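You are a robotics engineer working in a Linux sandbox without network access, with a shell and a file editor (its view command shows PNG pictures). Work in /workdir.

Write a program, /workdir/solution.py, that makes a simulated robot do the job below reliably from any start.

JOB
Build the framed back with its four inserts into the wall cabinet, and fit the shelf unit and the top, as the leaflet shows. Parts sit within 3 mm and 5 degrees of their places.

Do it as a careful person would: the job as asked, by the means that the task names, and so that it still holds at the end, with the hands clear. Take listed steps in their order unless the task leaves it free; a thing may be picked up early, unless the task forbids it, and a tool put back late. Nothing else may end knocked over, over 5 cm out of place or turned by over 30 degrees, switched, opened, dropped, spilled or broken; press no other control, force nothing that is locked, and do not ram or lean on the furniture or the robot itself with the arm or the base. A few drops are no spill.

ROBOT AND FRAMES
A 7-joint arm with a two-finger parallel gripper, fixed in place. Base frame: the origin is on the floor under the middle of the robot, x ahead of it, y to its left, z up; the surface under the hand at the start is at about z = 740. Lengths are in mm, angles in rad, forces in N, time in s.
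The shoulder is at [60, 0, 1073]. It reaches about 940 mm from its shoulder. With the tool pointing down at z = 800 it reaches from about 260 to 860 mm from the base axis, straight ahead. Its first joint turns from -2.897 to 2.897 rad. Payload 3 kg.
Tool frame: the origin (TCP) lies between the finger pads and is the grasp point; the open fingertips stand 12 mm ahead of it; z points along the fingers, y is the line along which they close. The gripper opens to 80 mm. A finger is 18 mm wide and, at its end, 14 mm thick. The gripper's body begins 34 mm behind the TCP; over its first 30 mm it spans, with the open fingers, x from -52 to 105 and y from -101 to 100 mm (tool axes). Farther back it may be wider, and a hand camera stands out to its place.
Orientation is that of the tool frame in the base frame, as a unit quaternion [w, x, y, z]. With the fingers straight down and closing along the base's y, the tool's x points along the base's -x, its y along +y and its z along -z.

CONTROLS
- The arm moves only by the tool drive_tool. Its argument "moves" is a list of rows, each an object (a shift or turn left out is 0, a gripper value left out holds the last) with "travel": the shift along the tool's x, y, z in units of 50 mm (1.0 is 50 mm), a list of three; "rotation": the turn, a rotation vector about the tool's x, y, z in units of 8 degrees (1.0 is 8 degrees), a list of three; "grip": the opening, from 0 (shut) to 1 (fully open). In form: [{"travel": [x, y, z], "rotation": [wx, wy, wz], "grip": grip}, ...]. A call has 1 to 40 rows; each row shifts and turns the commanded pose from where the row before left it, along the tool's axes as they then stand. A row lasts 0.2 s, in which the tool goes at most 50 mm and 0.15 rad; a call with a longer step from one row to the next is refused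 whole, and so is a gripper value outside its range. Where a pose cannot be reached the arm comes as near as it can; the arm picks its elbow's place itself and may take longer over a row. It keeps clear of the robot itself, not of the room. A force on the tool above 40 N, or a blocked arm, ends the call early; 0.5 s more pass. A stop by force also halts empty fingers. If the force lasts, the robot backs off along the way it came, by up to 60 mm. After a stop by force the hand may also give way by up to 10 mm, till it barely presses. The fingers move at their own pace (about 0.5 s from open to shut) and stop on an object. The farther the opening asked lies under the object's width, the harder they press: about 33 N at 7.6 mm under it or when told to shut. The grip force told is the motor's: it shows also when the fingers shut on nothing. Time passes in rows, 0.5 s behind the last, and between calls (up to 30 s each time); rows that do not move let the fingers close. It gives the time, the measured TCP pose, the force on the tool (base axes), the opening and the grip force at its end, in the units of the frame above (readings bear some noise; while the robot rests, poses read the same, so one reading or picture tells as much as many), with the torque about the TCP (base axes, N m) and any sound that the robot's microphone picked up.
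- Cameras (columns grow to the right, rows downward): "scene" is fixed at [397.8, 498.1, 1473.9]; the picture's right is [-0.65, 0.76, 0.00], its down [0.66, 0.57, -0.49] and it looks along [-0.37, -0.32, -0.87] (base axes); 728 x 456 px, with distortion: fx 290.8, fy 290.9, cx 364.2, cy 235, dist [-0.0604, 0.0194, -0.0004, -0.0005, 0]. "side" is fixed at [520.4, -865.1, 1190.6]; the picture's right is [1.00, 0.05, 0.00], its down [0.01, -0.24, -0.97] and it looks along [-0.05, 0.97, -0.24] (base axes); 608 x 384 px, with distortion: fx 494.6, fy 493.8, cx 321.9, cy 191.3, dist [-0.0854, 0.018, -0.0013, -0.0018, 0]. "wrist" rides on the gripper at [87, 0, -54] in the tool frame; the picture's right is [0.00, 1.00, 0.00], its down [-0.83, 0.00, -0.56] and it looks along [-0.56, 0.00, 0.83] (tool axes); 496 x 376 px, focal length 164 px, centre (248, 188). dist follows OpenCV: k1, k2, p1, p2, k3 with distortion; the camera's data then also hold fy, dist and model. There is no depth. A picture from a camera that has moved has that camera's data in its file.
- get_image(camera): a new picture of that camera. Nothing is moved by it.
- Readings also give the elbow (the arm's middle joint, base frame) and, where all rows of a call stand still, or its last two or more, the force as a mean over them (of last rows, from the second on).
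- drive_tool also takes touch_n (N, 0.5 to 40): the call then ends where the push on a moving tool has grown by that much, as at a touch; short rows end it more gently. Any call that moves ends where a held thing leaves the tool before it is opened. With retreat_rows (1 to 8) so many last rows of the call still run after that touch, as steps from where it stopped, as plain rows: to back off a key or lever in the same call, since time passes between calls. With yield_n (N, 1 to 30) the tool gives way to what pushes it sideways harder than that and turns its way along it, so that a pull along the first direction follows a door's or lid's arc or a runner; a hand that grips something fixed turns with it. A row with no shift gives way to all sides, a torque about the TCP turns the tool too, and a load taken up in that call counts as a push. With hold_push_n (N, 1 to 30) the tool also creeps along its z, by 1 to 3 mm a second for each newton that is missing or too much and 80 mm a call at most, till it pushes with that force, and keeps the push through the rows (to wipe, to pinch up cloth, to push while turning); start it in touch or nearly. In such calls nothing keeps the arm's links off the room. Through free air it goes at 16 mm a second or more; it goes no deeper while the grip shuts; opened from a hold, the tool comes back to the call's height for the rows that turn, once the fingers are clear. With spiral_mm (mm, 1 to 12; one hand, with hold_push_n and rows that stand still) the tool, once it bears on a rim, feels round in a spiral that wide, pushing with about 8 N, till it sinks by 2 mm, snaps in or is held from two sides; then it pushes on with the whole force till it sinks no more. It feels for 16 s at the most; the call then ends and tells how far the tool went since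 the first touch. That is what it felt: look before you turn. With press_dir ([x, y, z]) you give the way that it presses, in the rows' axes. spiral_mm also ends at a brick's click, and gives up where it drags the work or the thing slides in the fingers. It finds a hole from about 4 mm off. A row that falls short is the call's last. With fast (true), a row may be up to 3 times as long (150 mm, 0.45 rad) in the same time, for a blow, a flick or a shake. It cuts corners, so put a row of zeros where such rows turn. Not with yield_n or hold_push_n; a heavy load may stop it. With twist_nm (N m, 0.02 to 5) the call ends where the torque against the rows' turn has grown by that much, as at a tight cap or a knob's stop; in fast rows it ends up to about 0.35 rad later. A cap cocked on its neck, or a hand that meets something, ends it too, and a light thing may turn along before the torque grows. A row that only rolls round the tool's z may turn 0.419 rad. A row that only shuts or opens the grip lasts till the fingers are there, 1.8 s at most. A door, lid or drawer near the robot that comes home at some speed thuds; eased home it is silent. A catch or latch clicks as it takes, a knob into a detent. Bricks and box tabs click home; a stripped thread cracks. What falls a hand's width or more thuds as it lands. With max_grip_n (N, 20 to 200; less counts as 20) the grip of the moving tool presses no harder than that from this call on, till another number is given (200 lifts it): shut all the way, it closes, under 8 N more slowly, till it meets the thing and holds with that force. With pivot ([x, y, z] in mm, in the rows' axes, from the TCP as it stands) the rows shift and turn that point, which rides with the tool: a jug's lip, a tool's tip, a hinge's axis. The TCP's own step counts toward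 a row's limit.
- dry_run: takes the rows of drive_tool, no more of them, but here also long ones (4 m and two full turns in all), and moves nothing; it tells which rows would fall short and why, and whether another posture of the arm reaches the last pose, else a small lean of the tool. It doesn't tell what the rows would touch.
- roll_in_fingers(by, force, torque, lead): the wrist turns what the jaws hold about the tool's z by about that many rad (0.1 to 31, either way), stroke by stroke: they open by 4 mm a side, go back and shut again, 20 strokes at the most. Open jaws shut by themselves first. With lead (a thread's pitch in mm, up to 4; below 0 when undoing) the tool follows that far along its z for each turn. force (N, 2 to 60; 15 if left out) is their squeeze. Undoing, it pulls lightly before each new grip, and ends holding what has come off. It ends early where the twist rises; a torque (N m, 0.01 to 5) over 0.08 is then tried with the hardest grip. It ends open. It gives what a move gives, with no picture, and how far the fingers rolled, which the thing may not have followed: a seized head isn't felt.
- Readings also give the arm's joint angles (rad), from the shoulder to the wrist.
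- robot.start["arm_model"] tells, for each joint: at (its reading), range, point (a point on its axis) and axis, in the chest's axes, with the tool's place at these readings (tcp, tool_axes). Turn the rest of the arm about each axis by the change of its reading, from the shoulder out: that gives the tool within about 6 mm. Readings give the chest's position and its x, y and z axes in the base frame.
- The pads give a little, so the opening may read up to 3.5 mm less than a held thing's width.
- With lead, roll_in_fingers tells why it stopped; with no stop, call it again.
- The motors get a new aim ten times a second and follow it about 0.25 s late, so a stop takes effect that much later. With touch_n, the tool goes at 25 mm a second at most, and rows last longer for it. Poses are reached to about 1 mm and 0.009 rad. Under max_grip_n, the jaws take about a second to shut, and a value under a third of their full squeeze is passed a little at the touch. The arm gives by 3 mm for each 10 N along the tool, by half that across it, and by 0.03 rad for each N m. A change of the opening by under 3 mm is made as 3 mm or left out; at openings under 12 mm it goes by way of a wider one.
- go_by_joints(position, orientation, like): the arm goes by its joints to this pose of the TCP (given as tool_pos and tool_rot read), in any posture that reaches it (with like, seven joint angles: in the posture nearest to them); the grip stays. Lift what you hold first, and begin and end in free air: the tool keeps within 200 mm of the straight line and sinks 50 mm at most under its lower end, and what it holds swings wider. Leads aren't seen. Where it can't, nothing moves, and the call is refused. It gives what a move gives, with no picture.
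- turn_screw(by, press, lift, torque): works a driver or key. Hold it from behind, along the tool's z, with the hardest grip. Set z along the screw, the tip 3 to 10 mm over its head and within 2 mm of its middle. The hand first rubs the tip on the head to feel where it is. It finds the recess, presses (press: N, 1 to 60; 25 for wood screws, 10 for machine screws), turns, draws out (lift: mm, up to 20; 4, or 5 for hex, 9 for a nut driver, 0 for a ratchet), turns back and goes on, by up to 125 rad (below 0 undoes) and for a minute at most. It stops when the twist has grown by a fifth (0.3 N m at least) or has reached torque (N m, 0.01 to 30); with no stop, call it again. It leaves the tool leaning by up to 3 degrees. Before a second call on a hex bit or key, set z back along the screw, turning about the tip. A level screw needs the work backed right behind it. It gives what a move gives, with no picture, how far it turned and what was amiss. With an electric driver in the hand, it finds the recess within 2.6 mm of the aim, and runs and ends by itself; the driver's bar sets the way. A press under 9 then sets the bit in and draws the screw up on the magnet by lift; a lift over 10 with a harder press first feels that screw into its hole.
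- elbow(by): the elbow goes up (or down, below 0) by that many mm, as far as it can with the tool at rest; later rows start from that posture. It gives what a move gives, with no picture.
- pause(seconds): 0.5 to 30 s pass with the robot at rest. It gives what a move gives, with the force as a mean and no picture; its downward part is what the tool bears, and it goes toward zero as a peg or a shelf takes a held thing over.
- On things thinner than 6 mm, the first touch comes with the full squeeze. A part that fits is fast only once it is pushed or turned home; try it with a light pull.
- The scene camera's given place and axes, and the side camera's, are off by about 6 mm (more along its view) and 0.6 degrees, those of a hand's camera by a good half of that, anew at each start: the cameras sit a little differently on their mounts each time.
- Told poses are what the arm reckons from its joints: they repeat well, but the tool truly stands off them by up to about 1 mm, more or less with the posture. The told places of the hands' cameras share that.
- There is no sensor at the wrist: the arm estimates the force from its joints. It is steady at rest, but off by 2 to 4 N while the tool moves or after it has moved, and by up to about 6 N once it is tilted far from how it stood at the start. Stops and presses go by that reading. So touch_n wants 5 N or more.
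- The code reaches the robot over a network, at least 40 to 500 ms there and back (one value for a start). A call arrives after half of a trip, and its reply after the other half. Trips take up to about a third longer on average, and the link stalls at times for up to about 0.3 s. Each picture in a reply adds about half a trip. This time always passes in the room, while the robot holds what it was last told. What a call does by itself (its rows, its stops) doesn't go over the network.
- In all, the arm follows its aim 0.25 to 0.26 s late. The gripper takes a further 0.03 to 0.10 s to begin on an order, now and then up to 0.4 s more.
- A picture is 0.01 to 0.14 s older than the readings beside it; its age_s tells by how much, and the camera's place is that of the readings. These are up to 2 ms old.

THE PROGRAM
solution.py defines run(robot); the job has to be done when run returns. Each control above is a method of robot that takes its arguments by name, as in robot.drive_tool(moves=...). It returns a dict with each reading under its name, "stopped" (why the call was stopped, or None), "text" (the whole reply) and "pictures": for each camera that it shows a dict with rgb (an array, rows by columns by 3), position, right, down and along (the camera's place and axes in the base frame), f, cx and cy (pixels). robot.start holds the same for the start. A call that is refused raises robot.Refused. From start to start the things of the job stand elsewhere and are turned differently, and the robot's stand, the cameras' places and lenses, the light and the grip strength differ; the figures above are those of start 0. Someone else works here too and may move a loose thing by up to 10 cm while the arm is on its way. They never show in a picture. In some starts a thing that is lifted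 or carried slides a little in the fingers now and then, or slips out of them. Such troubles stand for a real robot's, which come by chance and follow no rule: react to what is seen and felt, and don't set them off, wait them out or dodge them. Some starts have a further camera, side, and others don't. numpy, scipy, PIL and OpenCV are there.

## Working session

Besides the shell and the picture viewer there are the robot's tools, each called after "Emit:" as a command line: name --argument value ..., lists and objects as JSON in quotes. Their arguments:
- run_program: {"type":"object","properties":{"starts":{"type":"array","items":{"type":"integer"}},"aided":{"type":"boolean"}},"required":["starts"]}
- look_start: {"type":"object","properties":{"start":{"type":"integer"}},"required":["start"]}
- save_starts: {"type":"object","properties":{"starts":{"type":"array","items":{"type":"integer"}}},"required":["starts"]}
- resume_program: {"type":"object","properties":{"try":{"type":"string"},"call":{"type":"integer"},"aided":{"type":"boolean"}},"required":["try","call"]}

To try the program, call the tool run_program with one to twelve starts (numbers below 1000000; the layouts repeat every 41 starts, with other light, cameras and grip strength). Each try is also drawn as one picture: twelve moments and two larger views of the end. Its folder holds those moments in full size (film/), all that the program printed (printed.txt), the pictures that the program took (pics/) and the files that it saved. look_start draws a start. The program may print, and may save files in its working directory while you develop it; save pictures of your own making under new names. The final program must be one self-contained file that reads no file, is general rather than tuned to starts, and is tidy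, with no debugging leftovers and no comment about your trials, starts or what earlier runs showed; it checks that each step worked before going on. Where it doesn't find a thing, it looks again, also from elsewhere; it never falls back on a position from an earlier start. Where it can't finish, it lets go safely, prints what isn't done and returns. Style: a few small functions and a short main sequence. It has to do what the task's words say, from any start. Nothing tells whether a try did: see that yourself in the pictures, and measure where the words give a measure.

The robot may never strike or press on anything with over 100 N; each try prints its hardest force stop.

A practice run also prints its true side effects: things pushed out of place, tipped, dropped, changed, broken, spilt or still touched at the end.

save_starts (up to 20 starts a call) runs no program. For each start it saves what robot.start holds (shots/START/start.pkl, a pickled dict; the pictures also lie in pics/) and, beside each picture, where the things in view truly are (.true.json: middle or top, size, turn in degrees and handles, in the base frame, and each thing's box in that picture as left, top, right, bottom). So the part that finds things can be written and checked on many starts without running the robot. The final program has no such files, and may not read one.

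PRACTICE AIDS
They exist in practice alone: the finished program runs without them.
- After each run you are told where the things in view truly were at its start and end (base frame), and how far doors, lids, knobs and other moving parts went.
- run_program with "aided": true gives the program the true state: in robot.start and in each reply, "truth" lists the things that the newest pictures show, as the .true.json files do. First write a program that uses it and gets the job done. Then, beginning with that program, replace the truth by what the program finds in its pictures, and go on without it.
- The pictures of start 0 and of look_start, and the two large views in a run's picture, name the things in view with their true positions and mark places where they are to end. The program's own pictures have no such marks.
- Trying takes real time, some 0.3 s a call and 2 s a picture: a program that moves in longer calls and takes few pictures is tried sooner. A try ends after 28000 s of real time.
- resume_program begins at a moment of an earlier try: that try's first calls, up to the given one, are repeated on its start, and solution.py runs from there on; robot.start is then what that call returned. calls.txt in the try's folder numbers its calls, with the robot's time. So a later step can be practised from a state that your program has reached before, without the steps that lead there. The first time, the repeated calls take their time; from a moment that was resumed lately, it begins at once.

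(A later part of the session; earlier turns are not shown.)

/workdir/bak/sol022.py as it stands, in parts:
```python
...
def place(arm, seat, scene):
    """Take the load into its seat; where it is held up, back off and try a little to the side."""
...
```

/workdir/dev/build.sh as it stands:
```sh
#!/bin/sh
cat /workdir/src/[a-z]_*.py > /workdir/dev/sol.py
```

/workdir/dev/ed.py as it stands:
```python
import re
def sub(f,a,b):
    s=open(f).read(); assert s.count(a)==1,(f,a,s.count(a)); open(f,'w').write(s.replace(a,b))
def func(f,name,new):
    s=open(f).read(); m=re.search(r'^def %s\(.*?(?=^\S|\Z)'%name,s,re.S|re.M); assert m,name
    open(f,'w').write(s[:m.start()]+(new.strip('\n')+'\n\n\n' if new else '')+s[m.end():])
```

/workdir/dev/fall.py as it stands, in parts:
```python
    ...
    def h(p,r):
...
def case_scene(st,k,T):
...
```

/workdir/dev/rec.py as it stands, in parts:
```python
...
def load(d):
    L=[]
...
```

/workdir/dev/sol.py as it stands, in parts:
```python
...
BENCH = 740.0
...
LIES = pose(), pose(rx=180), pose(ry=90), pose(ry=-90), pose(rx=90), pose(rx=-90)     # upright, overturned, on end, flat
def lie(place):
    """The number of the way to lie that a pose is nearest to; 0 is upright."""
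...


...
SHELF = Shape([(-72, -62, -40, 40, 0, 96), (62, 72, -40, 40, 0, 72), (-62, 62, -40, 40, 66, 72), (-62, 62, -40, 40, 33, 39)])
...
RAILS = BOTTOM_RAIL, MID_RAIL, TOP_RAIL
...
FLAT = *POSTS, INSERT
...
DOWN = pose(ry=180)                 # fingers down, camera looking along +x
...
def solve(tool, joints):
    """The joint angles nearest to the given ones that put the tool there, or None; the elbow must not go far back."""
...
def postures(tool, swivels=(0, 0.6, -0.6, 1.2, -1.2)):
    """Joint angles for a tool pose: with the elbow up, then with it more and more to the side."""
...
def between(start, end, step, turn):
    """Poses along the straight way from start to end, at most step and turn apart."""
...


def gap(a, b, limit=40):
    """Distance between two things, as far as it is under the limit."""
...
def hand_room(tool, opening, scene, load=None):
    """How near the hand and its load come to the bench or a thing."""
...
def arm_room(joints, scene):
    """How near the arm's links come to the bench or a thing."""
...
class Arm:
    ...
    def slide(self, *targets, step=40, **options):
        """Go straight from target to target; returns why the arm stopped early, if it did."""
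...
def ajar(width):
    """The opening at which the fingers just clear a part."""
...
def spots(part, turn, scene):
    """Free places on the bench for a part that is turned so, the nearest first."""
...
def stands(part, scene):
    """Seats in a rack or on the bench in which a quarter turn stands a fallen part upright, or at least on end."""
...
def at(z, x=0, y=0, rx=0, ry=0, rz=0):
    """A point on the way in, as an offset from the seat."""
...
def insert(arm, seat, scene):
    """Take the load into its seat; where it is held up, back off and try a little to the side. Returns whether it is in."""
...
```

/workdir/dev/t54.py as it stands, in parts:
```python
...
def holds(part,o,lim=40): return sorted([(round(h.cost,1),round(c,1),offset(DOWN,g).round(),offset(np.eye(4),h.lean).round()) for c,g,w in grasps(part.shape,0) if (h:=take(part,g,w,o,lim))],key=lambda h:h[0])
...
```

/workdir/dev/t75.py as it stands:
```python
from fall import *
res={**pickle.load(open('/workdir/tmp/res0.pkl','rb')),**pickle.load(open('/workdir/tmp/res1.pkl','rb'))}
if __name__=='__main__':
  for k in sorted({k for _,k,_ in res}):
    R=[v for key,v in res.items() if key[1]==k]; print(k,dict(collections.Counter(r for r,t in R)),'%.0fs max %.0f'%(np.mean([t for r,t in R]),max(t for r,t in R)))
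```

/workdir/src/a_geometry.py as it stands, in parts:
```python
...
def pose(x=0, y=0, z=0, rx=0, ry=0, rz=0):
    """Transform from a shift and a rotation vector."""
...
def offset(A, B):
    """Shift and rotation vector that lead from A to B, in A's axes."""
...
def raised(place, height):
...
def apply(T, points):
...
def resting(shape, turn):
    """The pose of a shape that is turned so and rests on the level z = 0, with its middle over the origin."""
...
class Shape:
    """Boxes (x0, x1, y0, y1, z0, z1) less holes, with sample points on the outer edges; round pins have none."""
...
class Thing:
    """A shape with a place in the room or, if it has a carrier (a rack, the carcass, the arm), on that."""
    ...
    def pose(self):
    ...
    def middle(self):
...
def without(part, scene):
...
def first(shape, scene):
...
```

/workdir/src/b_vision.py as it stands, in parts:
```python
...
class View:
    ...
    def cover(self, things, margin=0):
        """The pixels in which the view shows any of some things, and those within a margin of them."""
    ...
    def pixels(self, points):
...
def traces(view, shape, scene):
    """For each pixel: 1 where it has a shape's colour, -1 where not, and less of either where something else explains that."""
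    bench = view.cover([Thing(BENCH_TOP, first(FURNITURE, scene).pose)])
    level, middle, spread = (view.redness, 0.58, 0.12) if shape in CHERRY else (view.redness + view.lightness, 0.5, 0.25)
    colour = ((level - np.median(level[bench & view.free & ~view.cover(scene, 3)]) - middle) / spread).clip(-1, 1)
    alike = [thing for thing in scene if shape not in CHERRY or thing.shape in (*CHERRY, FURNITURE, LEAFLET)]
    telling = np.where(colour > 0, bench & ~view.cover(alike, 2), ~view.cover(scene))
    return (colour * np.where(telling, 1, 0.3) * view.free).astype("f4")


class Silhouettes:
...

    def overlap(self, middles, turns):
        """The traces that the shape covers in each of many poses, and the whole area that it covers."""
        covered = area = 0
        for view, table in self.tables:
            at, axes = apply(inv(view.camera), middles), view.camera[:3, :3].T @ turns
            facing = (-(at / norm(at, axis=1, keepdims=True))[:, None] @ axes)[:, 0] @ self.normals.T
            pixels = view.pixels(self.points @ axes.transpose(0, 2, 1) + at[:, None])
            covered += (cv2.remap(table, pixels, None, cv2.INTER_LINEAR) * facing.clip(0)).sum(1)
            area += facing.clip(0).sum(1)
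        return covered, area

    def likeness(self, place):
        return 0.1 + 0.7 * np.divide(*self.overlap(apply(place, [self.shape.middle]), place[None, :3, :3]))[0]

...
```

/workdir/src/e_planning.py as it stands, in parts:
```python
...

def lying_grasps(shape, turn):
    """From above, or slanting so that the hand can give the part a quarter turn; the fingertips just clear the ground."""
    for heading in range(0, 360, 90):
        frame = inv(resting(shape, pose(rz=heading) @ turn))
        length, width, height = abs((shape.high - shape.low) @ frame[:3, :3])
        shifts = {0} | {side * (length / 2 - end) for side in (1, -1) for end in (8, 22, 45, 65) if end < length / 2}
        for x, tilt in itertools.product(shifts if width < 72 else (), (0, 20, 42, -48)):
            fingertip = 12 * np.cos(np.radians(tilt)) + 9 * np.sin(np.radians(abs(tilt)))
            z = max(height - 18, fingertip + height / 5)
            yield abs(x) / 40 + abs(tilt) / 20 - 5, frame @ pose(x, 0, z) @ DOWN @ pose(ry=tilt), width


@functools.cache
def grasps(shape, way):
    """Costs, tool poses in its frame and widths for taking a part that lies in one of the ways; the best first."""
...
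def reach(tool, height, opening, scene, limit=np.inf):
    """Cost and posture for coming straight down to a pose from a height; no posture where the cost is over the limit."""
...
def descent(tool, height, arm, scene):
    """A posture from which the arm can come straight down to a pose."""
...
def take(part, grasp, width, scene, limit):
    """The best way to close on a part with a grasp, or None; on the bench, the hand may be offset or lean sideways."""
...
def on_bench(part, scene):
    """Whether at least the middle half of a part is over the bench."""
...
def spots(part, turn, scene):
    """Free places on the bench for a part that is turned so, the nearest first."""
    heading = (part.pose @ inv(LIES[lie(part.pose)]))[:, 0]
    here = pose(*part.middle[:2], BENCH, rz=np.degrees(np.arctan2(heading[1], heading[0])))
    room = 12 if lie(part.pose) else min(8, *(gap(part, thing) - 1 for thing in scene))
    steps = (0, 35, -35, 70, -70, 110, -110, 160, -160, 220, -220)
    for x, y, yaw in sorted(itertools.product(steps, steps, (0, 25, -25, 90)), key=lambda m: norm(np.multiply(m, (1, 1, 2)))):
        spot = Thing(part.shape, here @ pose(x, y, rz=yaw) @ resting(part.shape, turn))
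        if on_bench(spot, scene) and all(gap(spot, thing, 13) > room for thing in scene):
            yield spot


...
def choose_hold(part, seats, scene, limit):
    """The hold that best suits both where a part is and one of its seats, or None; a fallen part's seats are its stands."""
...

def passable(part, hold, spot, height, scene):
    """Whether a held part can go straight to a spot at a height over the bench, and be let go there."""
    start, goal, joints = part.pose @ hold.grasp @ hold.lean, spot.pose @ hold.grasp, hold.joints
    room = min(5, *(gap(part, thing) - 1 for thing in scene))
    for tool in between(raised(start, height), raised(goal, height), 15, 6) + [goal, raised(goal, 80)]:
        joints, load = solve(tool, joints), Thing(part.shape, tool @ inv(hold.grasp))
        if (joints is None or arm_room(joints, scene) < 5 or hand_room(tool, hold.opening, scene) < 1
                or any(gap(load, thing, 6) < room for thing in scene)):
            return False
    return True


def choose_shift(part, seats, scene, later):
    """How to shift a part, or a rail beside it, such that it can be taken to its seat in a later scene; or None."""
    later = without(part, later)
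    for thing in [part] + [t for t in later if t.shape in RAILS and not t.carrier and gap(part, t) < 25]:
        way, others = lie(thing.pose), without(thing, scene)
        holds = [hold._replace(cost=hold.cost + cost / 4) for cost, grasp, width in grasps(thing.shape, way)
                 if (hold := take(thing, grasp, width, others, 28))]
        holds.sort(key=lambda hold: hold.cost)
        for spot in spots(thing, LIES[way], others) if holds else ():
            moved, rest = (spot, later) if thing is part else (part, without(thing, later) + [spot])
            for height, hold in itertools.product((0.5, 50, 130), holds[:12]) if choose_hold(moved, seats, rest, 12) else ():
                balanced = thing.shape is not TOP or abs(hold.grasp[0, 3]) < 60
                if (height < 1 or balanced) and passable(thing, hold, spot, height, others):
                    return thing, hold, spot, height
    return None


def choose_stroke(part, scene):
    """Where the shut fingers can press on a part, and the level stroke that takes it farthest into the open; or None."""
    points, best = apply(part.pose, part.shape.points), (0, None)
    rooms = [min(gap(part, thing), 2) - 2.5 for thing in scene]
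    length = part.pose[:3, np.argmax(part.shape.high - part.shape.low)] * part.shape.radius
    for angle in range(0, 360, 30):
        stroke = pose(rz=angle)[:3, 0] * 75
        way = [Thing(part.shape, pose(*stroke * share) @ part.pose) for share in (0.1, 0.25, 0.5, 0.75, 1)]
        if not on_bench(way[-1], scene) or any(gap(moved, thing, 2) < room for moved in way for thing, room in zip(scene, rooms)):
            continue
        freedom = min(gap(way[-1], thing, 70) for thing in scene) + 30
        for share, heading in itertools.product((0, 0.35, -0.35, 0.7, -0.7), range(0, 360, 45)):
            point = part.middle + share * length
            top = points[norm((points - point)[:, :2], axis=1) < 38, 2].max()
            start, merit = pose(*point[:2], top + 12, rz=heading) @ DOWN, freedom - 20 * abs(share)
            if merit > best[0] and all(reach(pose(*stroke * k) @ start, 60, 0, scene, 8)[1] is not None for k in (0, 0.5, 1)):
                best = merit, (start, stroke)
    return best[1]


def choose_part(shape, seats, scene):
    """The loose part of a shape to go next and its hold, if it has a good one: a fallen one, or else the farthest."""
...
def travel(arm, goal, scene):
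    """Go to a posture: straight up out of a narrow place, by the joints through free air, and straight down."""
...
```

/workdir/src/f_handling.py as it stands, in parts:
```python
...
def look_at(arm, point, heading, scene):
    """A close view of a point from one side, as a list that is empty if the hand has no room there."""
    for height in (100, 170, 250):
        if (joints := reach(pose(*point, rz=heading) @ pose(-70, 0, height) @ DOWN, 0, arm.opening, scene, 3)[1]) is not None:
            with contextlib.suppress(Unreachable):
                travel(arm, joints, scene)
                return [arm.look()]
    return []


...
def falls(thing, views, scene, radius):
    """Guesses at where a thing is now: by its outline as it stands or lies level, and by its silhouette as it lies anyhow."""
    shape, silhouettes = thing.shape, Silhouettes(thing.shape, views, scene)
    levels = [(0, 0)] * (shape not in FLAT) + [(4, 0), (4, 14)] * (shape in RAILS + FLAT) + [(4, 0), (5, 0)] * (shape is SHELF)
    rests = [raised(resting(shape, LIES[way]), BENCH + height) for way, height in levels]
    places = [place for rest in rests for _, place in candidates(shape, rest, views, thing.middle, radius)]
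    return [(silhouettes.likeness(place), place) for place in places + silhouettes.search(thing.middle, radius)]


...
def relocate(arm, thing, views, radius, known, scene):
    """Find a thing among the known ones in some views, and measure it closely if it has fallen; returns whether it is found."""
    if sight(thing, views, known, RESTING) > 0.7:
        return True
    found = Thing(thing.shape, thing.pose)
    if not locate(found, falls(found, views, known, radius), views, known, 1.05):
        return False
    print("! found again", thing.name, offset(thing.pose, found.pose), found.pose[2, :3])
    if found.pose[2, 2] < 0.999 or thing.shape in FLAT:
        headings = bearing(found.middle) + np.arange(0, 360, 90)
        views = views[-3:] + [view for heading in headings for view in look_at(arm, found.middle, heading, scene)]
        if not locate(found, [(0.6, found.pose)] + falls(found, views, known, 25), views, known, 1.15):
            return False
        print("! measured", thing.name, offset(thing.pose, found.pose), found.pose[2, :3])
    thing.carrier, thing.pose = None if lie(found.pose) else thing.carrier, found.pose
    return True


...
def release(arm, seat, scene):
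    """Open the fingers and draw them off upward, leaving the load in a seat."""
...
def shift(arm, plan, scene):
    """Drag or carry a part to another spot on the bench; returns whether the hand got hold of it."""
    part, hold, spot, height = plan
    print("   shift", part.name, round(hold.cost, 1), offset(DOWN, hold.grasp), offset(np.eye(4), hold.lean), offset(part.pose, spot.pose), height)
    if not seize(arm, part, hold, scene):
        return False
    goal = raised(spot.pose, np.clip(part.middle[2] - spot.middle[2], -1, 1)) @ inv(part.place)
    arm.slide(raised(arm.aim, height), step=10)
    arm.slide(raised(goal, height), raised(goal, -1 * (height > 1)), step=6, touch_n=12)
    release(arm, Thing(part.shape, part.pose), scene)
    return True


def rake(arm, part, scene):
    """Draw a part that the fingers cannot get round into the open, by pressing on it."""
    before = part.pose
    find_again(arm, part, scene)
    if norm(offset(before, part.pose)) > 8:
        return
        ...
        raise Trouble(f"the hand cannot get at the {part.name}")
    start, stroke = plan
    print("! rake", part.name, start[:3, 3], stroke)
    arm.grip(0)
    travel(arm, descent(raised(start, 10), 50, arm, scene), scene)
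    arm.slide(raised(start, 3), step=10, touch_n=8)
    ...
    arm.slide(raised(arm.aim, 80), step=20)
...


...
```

```bash
cd /workdir/src && cat > /tmp/e8.py <<'EOF'
import sys; sys.path.insert(0,'/workdir/dev')
from ed import *
sub('b_vision.py','''    """For each pixel: 1 where it has a shape's colour, -1 where not, and less of either where something else explains that."""''','''    """For each pixel: 1 where it has a shape's colour, 0 where something else explains that, and down to -1 where it has not."""''')
sub('b_vision.py','''    telling = np.where(colour > 0, bench & ~view.cover(alike, 2), ~view.cover(scene))
    return (colour * np.where(telling, 1, 0.3) * view.free).astype("f4")''','''    weight = np.where(colour > 0, bench & ~view.cover(alike, 2), np.where(view.cover(scene), 0.3, 1))
    return (colour * weight * view.free).astype("f4")''')
sub('b_vision.py','''    def overlap(self, middles, turns):
        """The traces that the shape covers in each of many poses, and the whole area that it covers."""''','''    def overlap(self, middles, turns, unknown=0):
        """The traces that the shape covers in each of many poses, and the whole area that it covers."""''')
sub('b_vision.py','''            pixels = view.pixels(self.points @ axes.transpose(0, 2, 1) + at[:, None])
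            covered += (cv2.remap(table, pixels, None, cv2.INTER_LINEAR) * facing.clip(0)).sum(1)''','''            found = cv2.remap(table, view.pixels(self.points @ axes.transpose(0, 2, 1) + at[:, None]), None, cv2.INTER_LINEAR)
            covered += (np.where(found, found, unknown) * facing.clip(0)).sum(1)''')
sub('b_vision.py','place[None, :3, :3]))[0]','place[None, :3, :3], 0.3))[0]')
sub('f_handling.py','''    levels = [(0, 0)] * (shape not in FLAT) + [(4, 0), (4, 14)] * (shape in RAILS + FLAT) + [(4, 0), (5, 0)] * (shape is SHELF)
    rests = [raised(resting(shape, LIES[way]), BENCH + height) for way, height in levels]''','''    ways = (4,) if shape in FLAT else (0, 4) if shape in RAILS else (0, 4, 5) if shape is SHELF else (0,)
    rests = [raised(resting(shape, LIES[way]), BENCH + z) for way in ways for z in (0, 14)[:1 + (shape in RAILS + FLAT)]]''')
EOF
python3 /tmp/e8.py && cd ../dev && ./build.sh && (python3 t79.py a '02*' '030*' > ../tmp/o1.txt 2>&1 &  python3 t79.py b 031_start0_3 031_start1_0 031_start3_3 031_start4_2 031_start5_0 031_start5_1 > ../tmp/o2.txt 2>&1; wait); cat ../tmp/o1.txt ../tmp/o2.txt | cut -c1-110
```

```text
case_025_start127_1 insert 0.20 True [616. 322. 784.] [-0.11 -0.14  0.98] 1.3 1.3 s
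          insert 1 0.74 1.39 [616. 322. 784.] [-0.11 -0.14  0.98]
          insert 1 0.68 1.34 [616. 322. 784.] [-0.11 -0.14  0.98]
case_028_start194_1 bottom rail 0.06 True [479. 424. 760.] [-0.  1. -0.] 1.3 3.8 s
          bottom rail 4 0.35 1.23 [479. 424. 760.] [-0.  1. -0.]
          bottom rail 5 0.39 1.1 [489. 445. 759.] [ 0. -1.  0.]
          bottom rail 4 0.38 0.98 [446. 358. 761.] [-0.   -1.    0.06]
case_028_start54_1 stile 0.15 True [353. 701. 747.] [-0.06 -1.   -0.  ] 1.4 3.8 s
          stile 5 0.74 1.58 [353. 701. 747.] [-0.05 -1.   -0.  ]
          stile 5 0.73 1.58 [353. 701. 747.] [-0.06 -1.   -0.  ]
case_028_start64_1 insert 0.55 True [582. 139. 781.] [-0.1  -0.02  0.99] 1.2 0.8 s
          insert 1 0.58 1.3 [582. 139. 781.] [-0.1  -0.02  0.99]
          insert 1 0.51 1.24 [582. 140. 784.] [-0.12  0.    0.99]
case_030_start0_1 bottom rail 0.38 True [339. 414. 747.] [ 0.    0.99 -0.16] 1.3 0.2 s
          bottom rail 4 0.68 1.59 [339. 414. 747.] [ 0.    0.99 -0.16]
case_030_start16_1 insert 0.14 True [556. 232. 758.] [ 0.  1. -0.] 1.2 0.8 s
          insert 4 0.79 1.64 [556. 232. 758.] [ 0.  1. -0.]
          insert 4 0.79 1.63 [555. 232. 760.] [0.   1.   0.02]
case_030_start17_1 stile 0.12 True [279. 662. 753.] [0.61 0.79 0.01] 1.3 1.1 s
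          stile 4 0.72 1.61 [279. 662. 753.] [0.61 0.79 0.01]
          stile 4 0.71 1.6 [279. 662. 753.] [0.61 0.79 0.01]
case_030_start1_1 bottom rail 0.10 True [308. 349. 768.] [-0.    0.01 -1.  ] 1.3 0.2 s
          bottom rail 1 0.48 1.39 [308. 349. 768.] [-0.    0.01 -1.  ]
case_030_start1_2 insert 0.33 True [602. 229. 752.] [-0.04  0.96 -0.27] 1.2 0.2 s
          insert 4 0.76 1.67 [602. 229. 752.] [-0.04  0.96 -0.27]
case_030_start3_2 insert 0.19 True [658.  74. 756.] [-0.  1.  0.] 1.2 0.6 s
          insert 4 0.78 1.31 [658.  74. 756.] [-0.  1.  0.]
          insert 4 0.8 0.76 [675.  65. 751.] [0.01 1.   0.02]
case_030_start64_1 bottom rail 0.08 True [424. 376. 760.] [ 0.   1.  -0.1] 1.3 0.6 s
          bottom rail 4 0.43 1.34 [424. 376. 760.] [ 0.   1.  -0.1]
          bottom rail 0 0.46 0.14 [417. 389. 769.] [-0. -0.  1.]
case_031_start0_3 top rail 0.25 True [257. 535. 746.] [0. 1. 0.] 1.3 1.0 s
          top rail 4 0.77 1.69 [257. 535. 746.] [0. 1. 0.]
          top rail 4 0.78 1.66 [257. 535. 746.] [0.   1.   0.05]
case_031_start0_3 middle rail sighted 0.82
case_031_start0_3 stile 0.19 True [380. 585. 747.] [ 0.01 -1.    0.01] 1.1 3.9 s
          stile 5 0.73 1.54 [380. 585. 747.] [ 0.01 -1.    0.01]
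          stile 4 0.71 1.52 [381. 585. 745.] [-0.16  0.99 -0.02]
case_031_start0_3 muntin sighted 0.78
case_031_start1_0 muntin 0.06 True [315. 290. 759.] [-0.71 -0.59  0.39] 1.0 0.9 s
          muntin 5 0.31 0.58 [315. 290. 759.] [-0.71 -0.59  0.39]
          muntin 3 0.31 0.57 [-57. 486. 818.] [0.95 0.03 0.3 ]
          muntin 3 0.31 0.57 [-57. 486. 818.] [0.95 0.03 0.3 ]
case_031_start3_3 stile 0.20 True [442. 222. 777.] [ 0.43 -0.82  0.38] 1.1 5.0 s
          stile 4 0.31 0.72 [442. 222. 777.] [ 0.43 -0.82  0.38]
          stile 1 0.31 0.63 [396. 256. 817.] [ 0.1  -0.12  0.99]
          stile 1 0.31 0.63 [396. 256. 817.] [ 0.1  -0.12  0.99]
case_031_start4_2 carcass 0.50 True [380. 500. 843.] [0. 0. 1.] 1.2 0.4 s
          carcass 0 0.56 1.37 [380. 500. 843.] [0. 0. 1.]
          carcass 0 0.56 1.09 [380. 500. 843.] [-0. -0.  1.]
case_031_start4_2 stile 0.07 True [230. 713. 776.] [-0.06  1.    0.04] 1.3 3.6 s
          stile 4 0.44 1.27 [230. 713. 776.] [-0.06  1.    0.04]
          stile 4 0.45 1.26 [231. 713. 776.] [-0.05 -1.   -0.04]
          stile 4 0.4 0.36 [257. 669. 772.] [-0.02 -1.   -0.09]
case_031_start4_2 muntin 0.17 True [255. 678. 760.] [ 0.  1. -0.] 1.1 1.2 s
          muntin 4 0.25 0.89 [255. 678. 760.] [ 0.  1. -0.]
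          muntin 1 0.31 0.65 [-49. 647. 782.] [0.   0.06 1.  ]
          muntin 1 0.31 0.65 [-49. 647. 782.] [0.   0.06 1.  ]
case_031_start5_0 middle rail 0.26 True [226. 552. 746.] [-0.   -1.   -0.01] 1.5 0.4 s
          middle rail 5 0.5 1.4 [226. 552. 746.] [-0.   -1.   -0.01]
          middle rail 0 0.51 0.34 [228. 545. 754.] [0. 0. 1.]
case_031_start5_1 insert 0.36 True [520. 207. 782.] [-0.09 -0.17  0.98] 1.3 0.1 s
          insert 1 0.66 1.48 [520. 207. 782.] [-0.09 -0.17  0.98]
```

```bash
cd /workdir/src && cat > /tmp/e9.py <<'EOF'
import sys; sys.path.insert(0,'/workdir/dev')
from ed import *
sub('f_handling.py','falls(found, views, known, 25)','falls(found, views, known, thing.shape.radius / 2)')
func('e_planning.py','lying_grasps','''
def lying_grasps(shape, turn):
    """From above, or slanting so that the hand can give the part a quarter turn; the fingertips just clear the ground."""
    body = Shape(shape.hull[0]) if shape is SHELF else shape
    for heading in range(0, 360, 90):
        frame = inv(resting(body, pose(rz=heading) @ turn))
        length, width, height = abs((body.high - body.low) @ frame[:3, :3])
        shifts = {0} | {side * (length / 2 - end) for side in (1, -1) for end in (8, 22, 45, 65) if end < length / 2}
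        for x, tilt in itertools.product(shifts if width < 72 else (), (0, 20, 42, -48)):
            fingertip = 12 * np.cos(np.radians(tilt)) + 9 * np.sin(np.radians(abs(tilt)))
            z = max(height - 18, fingertip + height / 5)
            yield abs(x) / 40 + abs(tilt) / 20 - 5, frame @ pose(x, 0, z) @ DOWN @ pose(ry=tilt), width
''')
func('e_planning.py','passable','''
def free_way(tools, joints, opening, scene):
    """Whether arm and hand have room as the tool goes on from a posture through some poses."""
    for tool in tools:
        joints = solve(tool, joints)
        if joints is None or arm_room(joints, scene) < 5 or hand_room(tool, opening, scene) < 1:
            return False
    return True


def passable(part, hold, spot, height, scene):
    """Whether a held part can go to a spot and be let go there: straight at a height over the bench, or else by the joints."""
    start, goal = part.pose @ hold.grasp @ hold.lean, spot.pose @ hold.grasp
    if height is None:
        return reach(goal, 90, hold.opening, scene, 10)[1] is not None
    room = min(5, *(gap(part, thing) - 1 for thing in scene))
    tools = between(raised(start, height), raised(goal, height), 15, 6) + [goal, raised(goal, 80)]
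    return free_way(tools, hold.joints, hold.opening, scene) and all(
        gap(Thing(part.shape, tool @ inv(hold.grasp)), thing, 6) >= room for tool in tools for thing in scene)
''')
sub('e_planning.py','itertools.product((0.5, 50, 130), holds[:12])','itertools.product((0.5, 50, 130, None), holds[:12])')
sub('e_planning.py','if (height < 1 or balanced) and passable','if (height == 0.5 or balanced) and passable')
sub('e_planning.py','''    steps = (0, 35, -35, 70, -70, 110, -110, 160, -160, 220, -220)
    for x, y, yaw in sorted(itertools.product(steps, steps, (0, 25, -25, 90)), key''','''    steps = (0, 35, -35, 70, -70, 110, -110, 160, -160, 220, -220, 300, -300)
    for x, y, yaw in sorted(itertools.product(steps, steps, (0, 25, -25, 60, -60, 90)), key''')
func('e_planning.py','choose_stroke','''
def choose_stroke(part, scene):
    """A posture from which the shut fingers can press on a part, where, and the stroke that takes it farthest into the open."""
    points, best = apply(part.pose, part.shape.points), (0, None)
    rooms = [min(gap(part, thing), 2) - 2.5 for thing in scene]
    length = part.pose[:3, np.argmax(part.shape.high - part.shape.low)] * part.shape.radius
    for angle in range(0, 360, 30):
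        stroke = pose(rz=angle)[:3, 0] * 75
        way = [Thing(part.shape, pose(*stroke * share) @ part.pose) for share in (0.1, 0.25, 0.5, 0.75, 1)]
        if not on_bench(way[-1], scene) or any(gap(moved, thing, 2) < room for moved in way for thing, room in zip(scene, rooms)):
            continue
        freedom = min(gap(way[-1], thing, 70) for thing in scene) + 30
        for share, heading in itertools.product((0, 0.35, -0.35, 0.7, -0.7), range(0, 360, 45)):
            point = part.middle + share * length
            top = points[norm((points - point)[:, :2], axis=1) < 38, 2].max()
            start, merit = pose(*point[:2], top + 12, rz=heading) @ DOWN, freedom - 20 * abs(share)
            if merit > best[0] and (joints := reach(start, 60, 0, scene, 8)[1]) is not None:
                if free_way(between(start, pose(*stroke - (0, 0, 5)) @ start, 15, 6), joints, 0, scene):
                    best = merit, (joints, start, stroke)
    return best[1]
''')
sub('f_handling.py','''    start, stroke = plan
''','''    joints, start, stroke = plan
''')
sub('f_handling.py','travel(arm, descent(raised(start, 10), 50, arm, scene), scene)','travel(arm, joints, scene)')
sub('f_handling.py','''    goal = raised(spot.pose, np.clip(part.middle[2] - spot.middle[2], -1, 1)) @ inv(part.place)
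    arm.slide(raised(arm.aim, height), step=10)
    arm.slide(raised(goal, height), raised(goal, -1 * (height > 1)), step=6, touch_n=12)
    release(arm, Thing(part.shape, part.pose), scene)''','''    goal = raised(spot.pose, np.clip(part.middle[2] - spot.middle[2], -1, 1)) @ inv(part.place)
    arm.slide(raised(arm.aim, height or 90), step=10)
    if height:
        arm.slide(raised(goal, height), raised(goal, -1 * (height > 1)), step=6, touch_n=12)
    else:
        insert(arm, spot, scene)
    release(arm, Thing(part.shape, part.pose), scene)''')
EOF
python3 /tmp/e9.py && cd ../dev && ./build.sh && python3 t75.py && cat t76.py && cat > t82.py <<'EOF'
from fall import *
from t75 import res
K=[k for k,v in sorted(res.items()) if v[0] in sys.argv[2:]]
for st,k,i in K[int(sys.argv[1])::2]:
    T=pickle.load(open(f'/workdir/tmp/falls{st}.pkl','rb'))[k][i]; sc,part,seats=case_scene(st,k,T); o=without(part,sc); t0=time.time()
    r='hold' if choose_hold(part,seats,o,15) else ('shift' if p[0] is part else 'other')+f' {p[3]}' if (p:=choose_shift(part,seats,sc,sc)) else 'hold28' if choose_hold(part,seats,o,28) else 'NOSPOT' if any(take(part,g,w,o,28) for c,g,w in grasps(part.shape,lie(T))) else 'NOGRIP'
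    if r.startswith('NO'): r+=' rake' if choose_stroke(part,o) else ' none'
    print(st,k,i,part.name,res[st,k,i][0],'->',r,'%.0fs'%(time.time()-t0),flush=True)
EOF
(timeout 560 python3 t82.py 0 NOSPOT NOGRIP > ../tmp/o1.txt 2>&1 & timeout 560 python3 t82.py 1 NOSPOT NOGRIP > ../tmp/o2.txt 2>&1; wait); cat ../tmp/o1.txt ../tmp/o2.txt
```

```text
0 {'hold': 25, 'shift': 3, 'NOSPOT': 1, 'other': 2, 'NOGRIP': 3} 2s max 27
1 {'hold': 26, 'NOSPOT': 2, 'shift': 7, 'NOGRIP': 1} 1s max 19
2 {'hold': 22, 'shift': 11, 'NOSPOT': 2, 'NOGRIP': 1} 1s max 25
3 {'hold': 28, 'NOGRIP': 4, 'shift': 2} 0s max 3
4 {'NOSPOT': 5, 'hold': 23, 'NOGRIP': 3} 6s max 87
6 {'hold': 25, 'shift': 8, 'NOGRIP': 2, 'other': 1} 1s max 6
from t75 import *
ims=[];lab=[]
for (st,k,i),(r,t) in sorted(res.items(),key=lambda x:x[0][1]):
    if r in sys.argv[2:] and str(k) in sys.argv[1]:
        T=pickle.load(open(f'/workdir/tmp/falls{st}.pkl','rb'))[k][i]; sc,part,seats=case_scene(st,k,T)
        im=plan_view(sc,s=.8); px=lambda P:np.c_[(P[:,0]+100)*.8,(1000-P[:,1])*.8].round().astype('i4')
        cv2.polylines(im,[cv2.convexHull(px(apply(T,part.shape.points)))],True,(255,255,0),1); x,y=px(part.middle[None])[0].clip(160,700)
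        ims.append(im[y-160:y+160,x-160:x+160]); lab.append(f'{st} k{k} {r} z{part.middle[2]-BENCH:.0f} {np.degrees(np.arccos(abs(T[2,1]))):.0f}')
sheet(ims[:30],lab,6)
0 4 0 insert NOSPOT -> NOSPOT rake 71s
3 4 0 insert NOGRIP -> NOGRIP rake 0s
4 2 0 stile NOSPOT -> shift None 1s
8 4 0 insert NOSPOT -> NOSPOT rake 72s
13 1 0 stile NOSPOT -> shift None 1s
21 4 0 insert NOGRIP -> NOGRIP none 0s
22 1 0 stile NOGRIP -> NOGRIP rake 0s
24 2 0 stile NOSPOT -> shift 50 4s
31 3 0 muntin NOGRIP -> NOGRIP none 0s
35 3 0 muntin NOGRIP -> NOGRIP rake 0s
36 0 0 bottom rail NOGRIP -> NOGRIP none 1s
37 2 0 stile NOGRIP -> NOGRIP rake 10s
3 3 0 muntin NOGRIP -> NOGRIP rake 4s
4 1 0 stile NOSPOT -> shift None 4s
4 4 0 insert NOGRIP -> NOGRIP none 0s
11 3 0 muntin NOGRIP -> NOGRIP rake 0s
14 4 0 insert NOSPOT -> NOSPOT rake 24s
21 6 0 middle rail NOGRIP -> NOGRIP rake 6s
23 0 0 bottom rail NOSPOT -> shift None 41s
29 6 0 middle rail NOGRIP -> NOGRIP rake 1s
34 4 0 insert NOSPOT -> NOSPOT none 10s
35 4 0 insert NOSPOT -> NOSPOT none 8s
37 0 0 bottom rail NOGRIP -> NOGRIP none 1s
39 0 0 bottom rail NOGRIP -> NOGRIP rake 1s
```

```bash
cd /workdir/dev && cat > t83.py <<'EOF'
from fall import *
for st in (0,8,14,34,35):
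    T=pickle.load(open(f'/workdir/tmp/falls{st}.pkl','rb'))[4][0]; sc,part,seats=case_scene(st,4,T); o=without(part,sc)
    S=[Thing(s.shape,s.place@pose(rz=t),s.carrier) for s in stands(part,o) for t in (0,180)]
    out=[]
    for c,g,w in grasps(INSERT,lie(T)):
        for s in S:
            goal=s.pose@g
            if goal[2,2]<-.6:
                blind=(s.place@g)[0,0]*s.place[0,3]>20 or goal[2,0]>.6
                out.append((round(c+8*blind+reach(goal,70,ajar(w),o)[0],1),round(c,1),bool(blind),round(hand_room(goal,ajar(w),o)),offset(DOWN,LIES[lie(T)]@g).round()))
    out.sort(key=lambda x:x[0]); print(st,len(S),len(out),part.middle.round(),first(INSERT_RACK,sc).middle.round())
    for x in out[:4]: print('   ',x)
    print('   takes',sorted((round(h.cost,1),round(c,1)) for c,g,w in grasps(INSERT,lie(T)) if (h:=take(part,g,w,o,28)))[:6])
print([(round(c,1),offset(DOWN,LIES[4]@g).round().tolist()) for c,g,w in grasps(INSERT,4)])
EOF
python3 t83.py; python3 t76.py 4 NOSPOT NOGRIP
```

```text
0 16 192 [718.  91. 761.] [607.  79. 747.]
    (np.float64(-2.6), np.float64(-2.6), False, 17, array([-13., -34., -14.,   0.,  42.,   0.]))
    (np.float64(-2.6), np.float64(-2.6), False, 17, array([ 12., -34., -14., -65.,   0., 168.]))
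    (np.float64(-2.0), np.float64(-2.0), False, 23, array([-36., -34., -14.,   0.,  42.,   0.]))
    (np.float64(-2.0), np.float64(-2.0), False, 23, array([ 35., -35., -14., -65.,   0., 168.]))
   takes [(np.float64(0.1), np.float64(-3.7)), (np.float64(0.7), np.float64(-2.6)), (np.float64(0.8), np.float64(-3.1)), (np.float64(0.9), np.float64(-2.0)), (np.float64(1.0), np.float64(-2.8)), (np.float64(1.1), np.float64(-1.7))]
8 16 192 [605. 165. 784.] [571. 115. 746.]
    (np.float64(-2.6), np.float64(-2.6), False, 17, array([-13., -34., -14.,   0.,  42.,   0.]))
    (np.float64(-2.6), np.float64(-2.6), False, 17, array([ 12., -34., -14., -65.,   0., 168.]))
    (np.float64(-2.0), np.float64(-2.0), False, 40, array([-36., -34., -14.,   0.,  42.,   0.]))
    (np.float64(-2.0), np.float64(-2.0), False, 40, array([ 35., -35., -14., -65.,   0., 168.]))
   takes [(0.0, np.float64(-4.1)), (0.0, np.float64(-3.8)), (np.float64(0.4), np.float64(-3.1)), (np.float64(1.3), np.float64(-3.7)), (np.float64(2.0), np.float64(-4.7)), (np.float64(2.2), np.float64(-3.1))]
14 16 192 [579. 396. 756.] [570. 258. 747.]
    (np.float64(-2.6), np.float64(-2.6), False, 17, array([-13., -34., -14.,   0.,  42.,   0.]))
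    (np.float64(-2.6), np.float64(-2.6), False, 17, array([-13., -34., -14.,   0.,  42.,   0.]))
    (np.float64(-2.6), np.float64(-2.6), False, 17, array([-13., -34., -14.,   0.,  42.,   0.]))
    (np.float64(-2.6), np.float64(-2.6), False, 17, array([ 12., -34., -14., -65.,   0., 168.]))
   takes [(np.float64(0.2), np.float64(-3.7)), (np.float64(0.7), -4.0), (np.float64(2.3), np.float64(-3.7)), (np.float64(6.4), np.float64(-2.0)), (np.float64(6.5), np.float64(-1.7)), (np.float64(7.8), np.float64(-4.7))]
34 16 192 [698. 308. 742.] [641. 115. 748.]
    (np.float64(-2.6), np.float64(-2.6), False, 19, array([-13., -34., -14.,   0.,  42.,   0.]))
    (np.float64(-2.6), np.float64(-2.6), False, 19, array([-13., -34., -14.,   0.,  42.,   0.]))
    (np.float64(-2.6), np.float64(-2.6), False, 19, array([ 12., -34., -14., -65.,   0., 168.]))
    (np.float64(-2.6), np.float64(-2.6), False, 19, array([ 12., -34., -14., -65.,   0., 168.]))
   takes [(np.float64(10.7), np.float64(-3.7)), (np.float64(20.6), np.float64(-3.8))]
35 16 192 [645. 342. 757.] [748. 151. 748.]
    (np.float64(-2.6), np.float64(-2.6), False, 18, array([-13.,  34., -14.,   0.,  42.,   0.]))
    (np.float64(-2.6), np.float64(-2.6), False, 18, array([ 13.,  34., -14., -65.,   0., 168.]))
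    (np.float64(-2.0), np.float64(-2.0), False, 40, array([-36.,  34., -14.,   0.,  42.,   0.]))
    (np.float64(-2.0), np.float64(-2.0), False, 40, array([ 36.,  34., -14., -65.,   0., 168.]))
   takes [(0.0, np.float64(-3.1)), (np.float64(0.6), np.float64(-3.7)), (np.float64(1.2), np.float64(-4.1)), (np.float64(2.3), -4.0), (np.float64(3.4), np.float64(-2.8)), (np.float64(7.2), np.float64(-3.8))]
[(-5.0, [-0.0, -34.0, -11.0, 0.0, 0.0, 0.0]), (-5.0, [-0.0, -34.0, -11.0, 0.0, 0.0, 180.0]), (np.float64(-4.7), [12.0, -34.0, -11.0, 0.0, 0.0, 0.0]), (np.float64(-4.7), [-13.0, -34.0, -11.0, 0.0, 0.0, 0.0]), (np.float64(-4.7), [-12.0, -34.0, -11.0, 0.0, 0.0, 180.0]), (np.float64(-4.7), [12.0, -34.0, -11.0, 0.0, 0.0, 180.0]), (np.float64(-4.1), [-36.0, -34.0, -11.0, 0.0, 0.0, 0.0]), (np.float64(-4.1), [36.0, -34.0, -11.0, 0.0, 0.0, 0.0]), (np.float64(-4.1), [35.0, -35.0, -11.0, 0.0, 0.0, 180.0]), (np.float64(-4.1), [-35.0, -34.0, -11.0, 0.0, 0.0, 180.0]), (-4.0, [-0.0, -34.0, -13.0, -0.0, 20.0, 0.0]), (-4.0, [-0.0, -34.0, -13.0, -31.0, 0.0, 177.0]), (np.float64(-3.8), [-50.0, -34.0, -11.0, 0.0, 0.0, 0.0]), (np.float64(-3.8), [50.0, -34.0, -11.0, 0.0, 0.0, 0.0]), (np.float64(-3.8), [49.0, -35.0, -11.0, 0.0, 0.0, 180.0]), (np.float64(-3.8), [-49.0, -34.0, -11.0, 0.0, 0.0, 180.0]), (np.float64(-3.7), [12.0, -34.0, -13.0, -0.0, 20.0, 0.0]), (np.float64(-3.7), [-13.0, -34.0, -13.0, -0.0, 20.0, 0.0]), (np.float64(-3.7), [-12.0, -34.0, -13.0, -31.0, 0.0, 177.0]), (np.float64(-3.7), [12.0, -34.0, -13.0, -31.0, 0.0, 177.0]), (np.float64(-3.1), [35.0, -35.0, -13.0, -31.0, 0.0, 177.0]), (np.float64(-3.1), [-35.0, -34.0, -13.0, -31.0, 0.0, 177.0]), (np.float64(-3.1), [-36.0, -34.0, -13.0, -0.0, 20.0, 0.0]), (np.float64(-3.1), [36.0, -34.0, -13.0, -0.0, 20.0, 0.0]), (-2.9, [-0.0, -34.0, -14.0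, 0.0, 42.0, 0.0]), (-2.9, [-0.0, -34.0, -14.0, -65.0, 0.0, 168.0]), (np.float64(-2.8), [-50.0, -34.0, -13.0, -0.0, 20.0, 0.0]), (np.float64(-2.8), [50.0, -34.0, -13.0, -0.0, 20.0, 0.0]), (np.float64(-2.8), [49.0, -35.0, -13.0, -31.0, 0.0, 177.0]), (np.float64(-2.8), [-49.0, -34.0, -13.0, -31.0, 0.0, 177.0]), (-2.6, [-0.0, -34.0, -14.0, 0.0, -48.0, 0.0]), (-2.6, [-0.0, -34.0, -14.0, 73.0, -0.0, 164.0]), (np.float64(-2.6), [12.0, -34.0, -14.0, 0.0, 42.0, 0.0]), (np.float64(-2.6), [-13.0, -34.0, -14.0, 0.0, 42.0, 0.0]), (np.float64(-2.6), [-12.0, -34.0, -14.0, -65.0, 0.0, 168.0]), (np.float64(-2.6), [12.0, -34.0, -14.0, -65.0, 0.0, 168.0]), (np.float64(-2.3), [12.0, -34.0, -14.0, 0.0, -48.0, 0.0]), (np.float64(-2.3), [-13.0, -34.0, -14.0, 0.0, -48.0, 0.0]), (np.float64(-2.3), [-12.0, -34.0, -14.0, 73.0, -0.0, 164.0]), (np.float64(-2.3), [12.0, -34.0, -14.0, 73.0, -0.0, 164.0]), (np.float64(-2.0), [-36.0, -34.0, -14.0, 0.0, 42.0, 0.0]), (np.float64(-2.0), [36.0, -34.0, -14.0, 0.0, 42.0, 0.0]), (np.float64(-2.0), [35.0, -35.0, -14.0, -65.0, 0.0, 168.0]), (np.float64(-2.0), [-35.0, -34.0, -14.0, -65.0, 0.0, 168.0]), (np.float64(-1.7), [36.0, -34.0, -14.0, 0.0, -48.0, 0.0]), (np.float64(-1.7), [-35.0, -34.0, -14.0, 73.0, -0.0, 164.0]), (np.float64(-1.7), [49.0, -35.0, -14.0, -65.0, 0.0, 168.0]), (np.float64(-1.7), [-49.0, -34.0, -14.0, -65.0, 0.0, 168.0]), (np.float64(-1.7), [-50.0, -34.0, -14.0, 0.0, 42.0, 0.0]), (np.float64(-1.7), [50.0, -34.0, -14.0, 0.0, 42.0, 0.0]), (np.float64(-1.4), [-49.0, -34.0, -14.0, 73.0, -0.0, 164.0]), (np.float64(-1.4), [50.0, -34.0, -14.0, 0.0, -48.0, 0.0])]
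```

View /workdir/tmp/a.png

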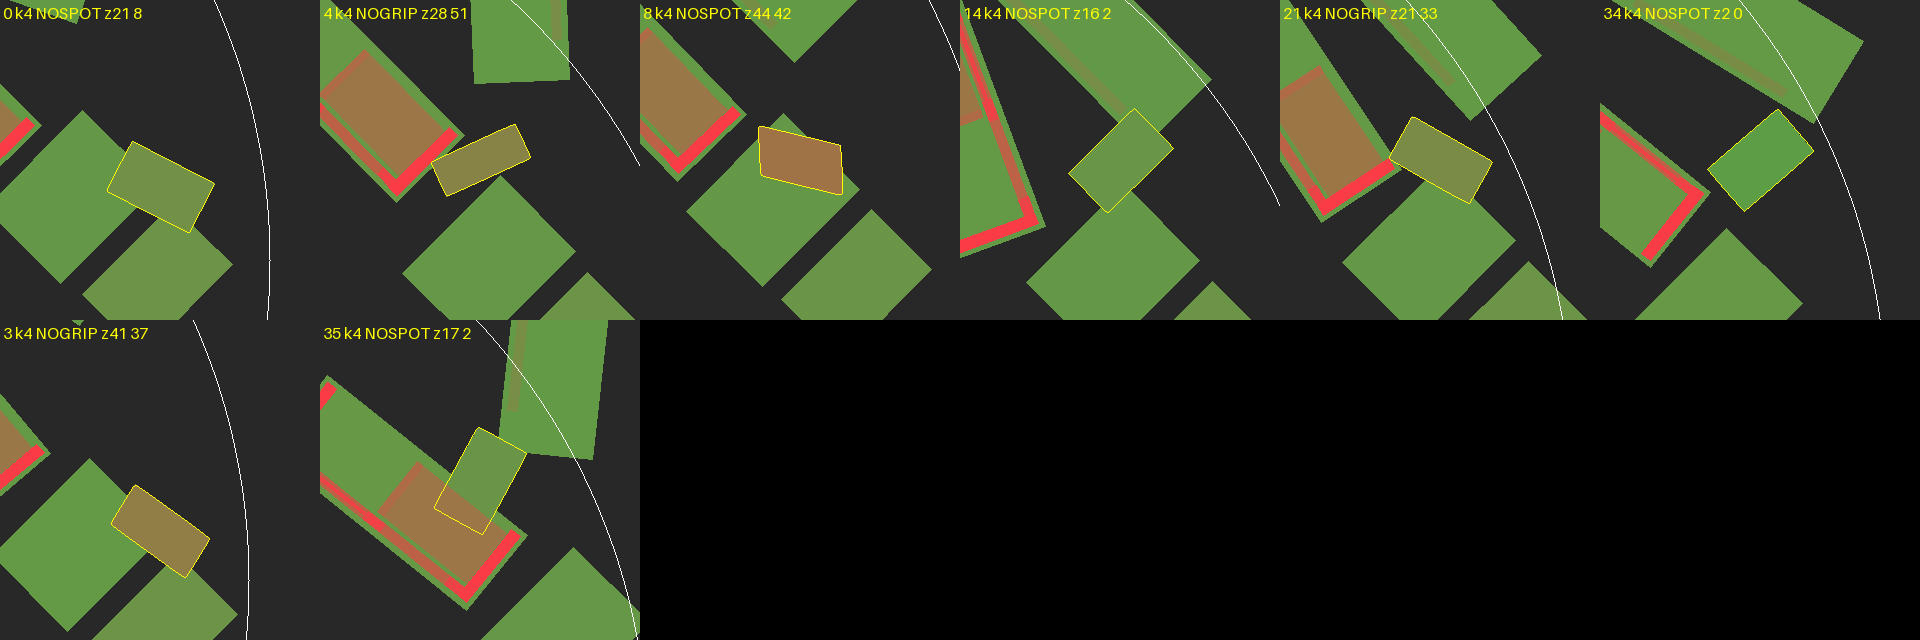

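```bash
cd /workdir/dev && cat > t84.py <<'EOF'
from fall import *
st=int(sys.argv[1])
T=pickle.load(open(f'/workdir/tmp/falls{st}.pkl','rb'))[4][0]; sc,part,seats=case_scene(st,4,T); o=without(part,sc)
print(lie(T), choose_hold(part,seats,o,28))
for spot in itertools.islice(spots(part,LIES[lie(T)],o),0,200,12):
    h=choose_hold(spot,seats,o,40)
    tk=[(round(float(c),1),offset(DOWN,LIES[lie(T)]@g).round()[[0,3,4]].tolist(),round(hand_room(spot.pose@g,74,o),1), len(list(postures(spot.pose@g)))) for c,g,w in grasps(INSERT,lie(T)) if abs((LIES[lie(T)]@g)[2,2])<.8]
    print(spot.middle.round(),h and round(h.cost,1),tk[:5])
EOF
python3 t84.py 0
```

```text
4 None
[750. 154. 742.] None [(-2.9, [-0.0, 0.0, 42.0], np.float64(0.8), 0), (-2.9, [-0.0, -65.0, 0.0], np.float64(0.8), 5), (-2.6, [-0.0, 0.0, -48.0], np.float64(-39.6), 3), (-2.6, [-0.0, 73.0, -0.0], np.float64(-39.6), 0), (-2.6, [12.0, 0.0, 42.0], np.float64(0.8), 0)]
[799. 173. 742.] None [(-2.9, [-0.0, 0.0, 42.0], np.float64(0.8), 0), (-2.9, [-0.0, -65.0, 0.0], np.float64(0.8), 5), (-2.6, [-0.0, 0.0, -48.0], np.float64(-39.6), 4), (-2.6, [-0.0, 73.0, -0.0], np.float64(-39.6), 0), (-2.6, [12.0, 0.0, 42.0], np.float64(0.8), 0)]
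[847. 103. 742.] 10.7 [(-2.9, [-0.0, 0.0, 42.0], np.float64(0.8), 0), (-2.9, [-0.0, -65.0, 0.0], np.float64(0.8), 5), (-2.6, [-0.0, 0.0, -48.0], np.float64(-39.6), 5), (-2.6, [-0.0, 73.0, -0.0], np.float64(-39.6), 0), (-2.6, [12.0, 0.0, 42.0], np.float64(0.8), 0)]
[670. 240. 742.] 7.7 [(-2.9, [-0.0, 0.0, 42.0], np.float64(0.8), 5), (-2.9, [-0.0, -65.0, 0.0], np.float64(0.8), 5), (-2.6, [-0.0, 0.0, -48.0], np.float64(-39.6), 3), (-2.6, [-0.0, 73.0, -0.0], np.float64(-39.6), 5), (-2.6, [12.0, 0.0, 42.0], np.float64(0.8), 5)]
[737. 205. 742.] 22.7 [(-2.9, [-0.0, 0.0, 42.0], np.float64(0.8), 0), (-2.9, [-0.0, -65.0, 0.0], np.float64(0.8), 5), (-2.6, [-0.0, 0.0, -48.0], np.float64(-39.6), 5), (-2.6, [-0.0, 73.0, -0.0], np.float64(-39.6), 0), (-2.6, [12.0, 0.0, 42.0], np.float64(0.8), 0)]
[706. 221. 742.] None [(-2.9, [-0.0, 0.0, 42.0], np.float64(0.8), 0), (-2.9, [-0.0, -65.0, 0.0], np.float64(0.8), 5), (-2.6, [-0.0, 0.0, -48.0], np.float64(-39.6), 3), (-2.6, [-0.0, 73.0, -0.0], np.float64(-39.6), 0), (-2.6, [12.0, 0.0, 42.0], np.float64(0.8), 0)]
[866. 139. 742.] None [(-2.9, [-0.0, 0.0, 42.0], np.float64(0.8), 0), (-2.9, [-0.0, -65.0, 0.0], np.float64(0.8), 0), (-2.6, [-0.0, 0.0, -48.0], np.float64(-39.6), 0), (-2.6, [-0.0, 73.0, -0.0], np.float64(-39.6), 0), (-2.6, [12.0, 0.0, 42.0], np.float64(0.8), 0)]
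[768. 189. 742.] 7.7 [(-2.9, [-0.0, 0.0, 42.0], np.float64(0.8), 0), (-2.9, [-0.0, -65.0, 0.0], np.float64(0.8), 5), (-2.6, [-0.0, 0.0, -48.0], np.float64(-39.6), 5), (-2.6, [-0.0, 73.0, -0.0], np.float64(-39.6), 0), (-2.6, [12.0, 0.0, 42.0], np.float64(0.8), 0)]
[787. 303. 742.] 7.7 [(-2.9, [-0.0, 0.0, 42.0], np.float64(0.8), 0), (-2.9, [-0.0, -65.0, 0.0], np.float64(0.8), 5), (-2.6, [-0.0, 0.0, -48.0], np.float64(-39.6), 5), (-2.6, [-0.0, 73.0, -0.0], np.float64(-39.6), 0), (-2.6, [12.0, 0.0, 42.0], np.float64(0.8), 0)]
[756. 319. 742.] 7.7 [(-2.9, [-0.0, 0.0, 42.0], np.float64(0.8), 0), (-2.9, [-0.0, -65.0, 0.0], np.float64(0.8), 5), (-2.6, [-0.0, 0.0, -48.0], np.float64(-39.6), 4), (-2.6, [-0.0, 73.0, -0.0], np.float64(-39.6), 0), (-2.6, [12.0, 0.0, 42.0], np.float64(0.8), 0)]
[818. 287. 742.] 8.0 [(-2.9, [-0.0, 0.0, 42.0], np.float64(0.8), 5), (-2.9, [-0.0, -65.0, 0.0], np.float64(0.8), 0), (-2.6, [-0.0, 0.0, -48.0], np.float64(-39.6), 0), (-2.6, [-0.0, 73.0, -0.0], np.float64(-39.6), 5), (-2.6, [12.0, 0.0, 42.0], np.float64(0.8), 5)]
[881. 255. 742.] 12.7 [(-2.9, [-0.0, 0.0, 42.0], np.float64(0.8), 0), (-2.9, [-0.0, -65.0, 0.0], np.float64(0.8), 3), (-2.6, [-0.0, 0.0, -48.0], np.float64(-39.6), 5), (-2.6, [-0.0, 73.0, -0.0], np.float64(-39.6), 0), (-2.6, [12.0, 0.0, 42.0], np.float64(0.8), 0)]
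[961. 214. 742.] None [(-2.9, [-0.0, 0.0, 42.0], np.float64(0.8), 0), (-2.9, [-0.0, -65.0, 0.0], np.float64(0.8), 0), (-2.6, [-0.0, 0.0, -48.0], np.float64(-39.6), 0), (-2.6, [-0.0, 73.0, -0.0], np.float64(-39.6), 0), (-2.6, [12.0, 0.0, 42.0], np.float64(0.8), 0)]
[855. 358. 742.] 7.7 [(-2.9, [-0.0, 0.0, 42.0], np.float64(0.8), 0), (-2.9, [-0.0, -65.0, 0.0], np.float64(0.8), 5), (-2.6, [-0.0, 0.0, -48.0], np.float64(-39.6), 5), (-2.6, [-0.0, 73.0, -0.0], np.float64(-39.6), 0), (-2.6, [12.0, 0.0, 42.0], np.float64(0.8), 0)]
[793. 390. 742.] 7.7 [(-2.9, [-0.0, 0.0, 42.0], np.float64(0.8), 0), (-2.9, [-0.0, -65.0, 0.0], np.float64(0.8), 5), (-2.6, [-0.0, 0.0, -48.0], np.float64(-39.6), 5), (-2.6, [-0.0, 73.0, -0.0], np.float64(-39.6), 0), (-2.6, [12.0, 0.0, 42.0], np.float64(0.8), 0)]
[824. 374. 742.] 8.7 [(-2.9, [-0.0, 0.0, 42.0], np.float64(0.8), 0), (-2.9, [-0.0, -65.0, 0.0], np.float64(0.8), 5), (-2.6, [-0.0, 0.0, -48.0], np.float64(-39.6), 5), (-2.6, [-0.0, 73.0, -0.0], np.float64(-39.6), 0), (-2.6, [12.0, 0.0, 42.0], np.float64(0.8), 0)]
[997. 285. 742.] None [(-2.9, [-0.0, 0.0, 42.0], np.float64(0.8), 0), (-2.9, [-0.0, -65.0, 0.0], np.float64(0.8), 0), (-2.6, [-0.0, 0.0, -48.0], np.float64(-39.6), 0), (-2.6, [-0.0, 73.0, -0.0], np.float64(-39.6), 0), (-2.6, [12.0, 0.0, 42.0], np.float64(0.8), 0)]
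```

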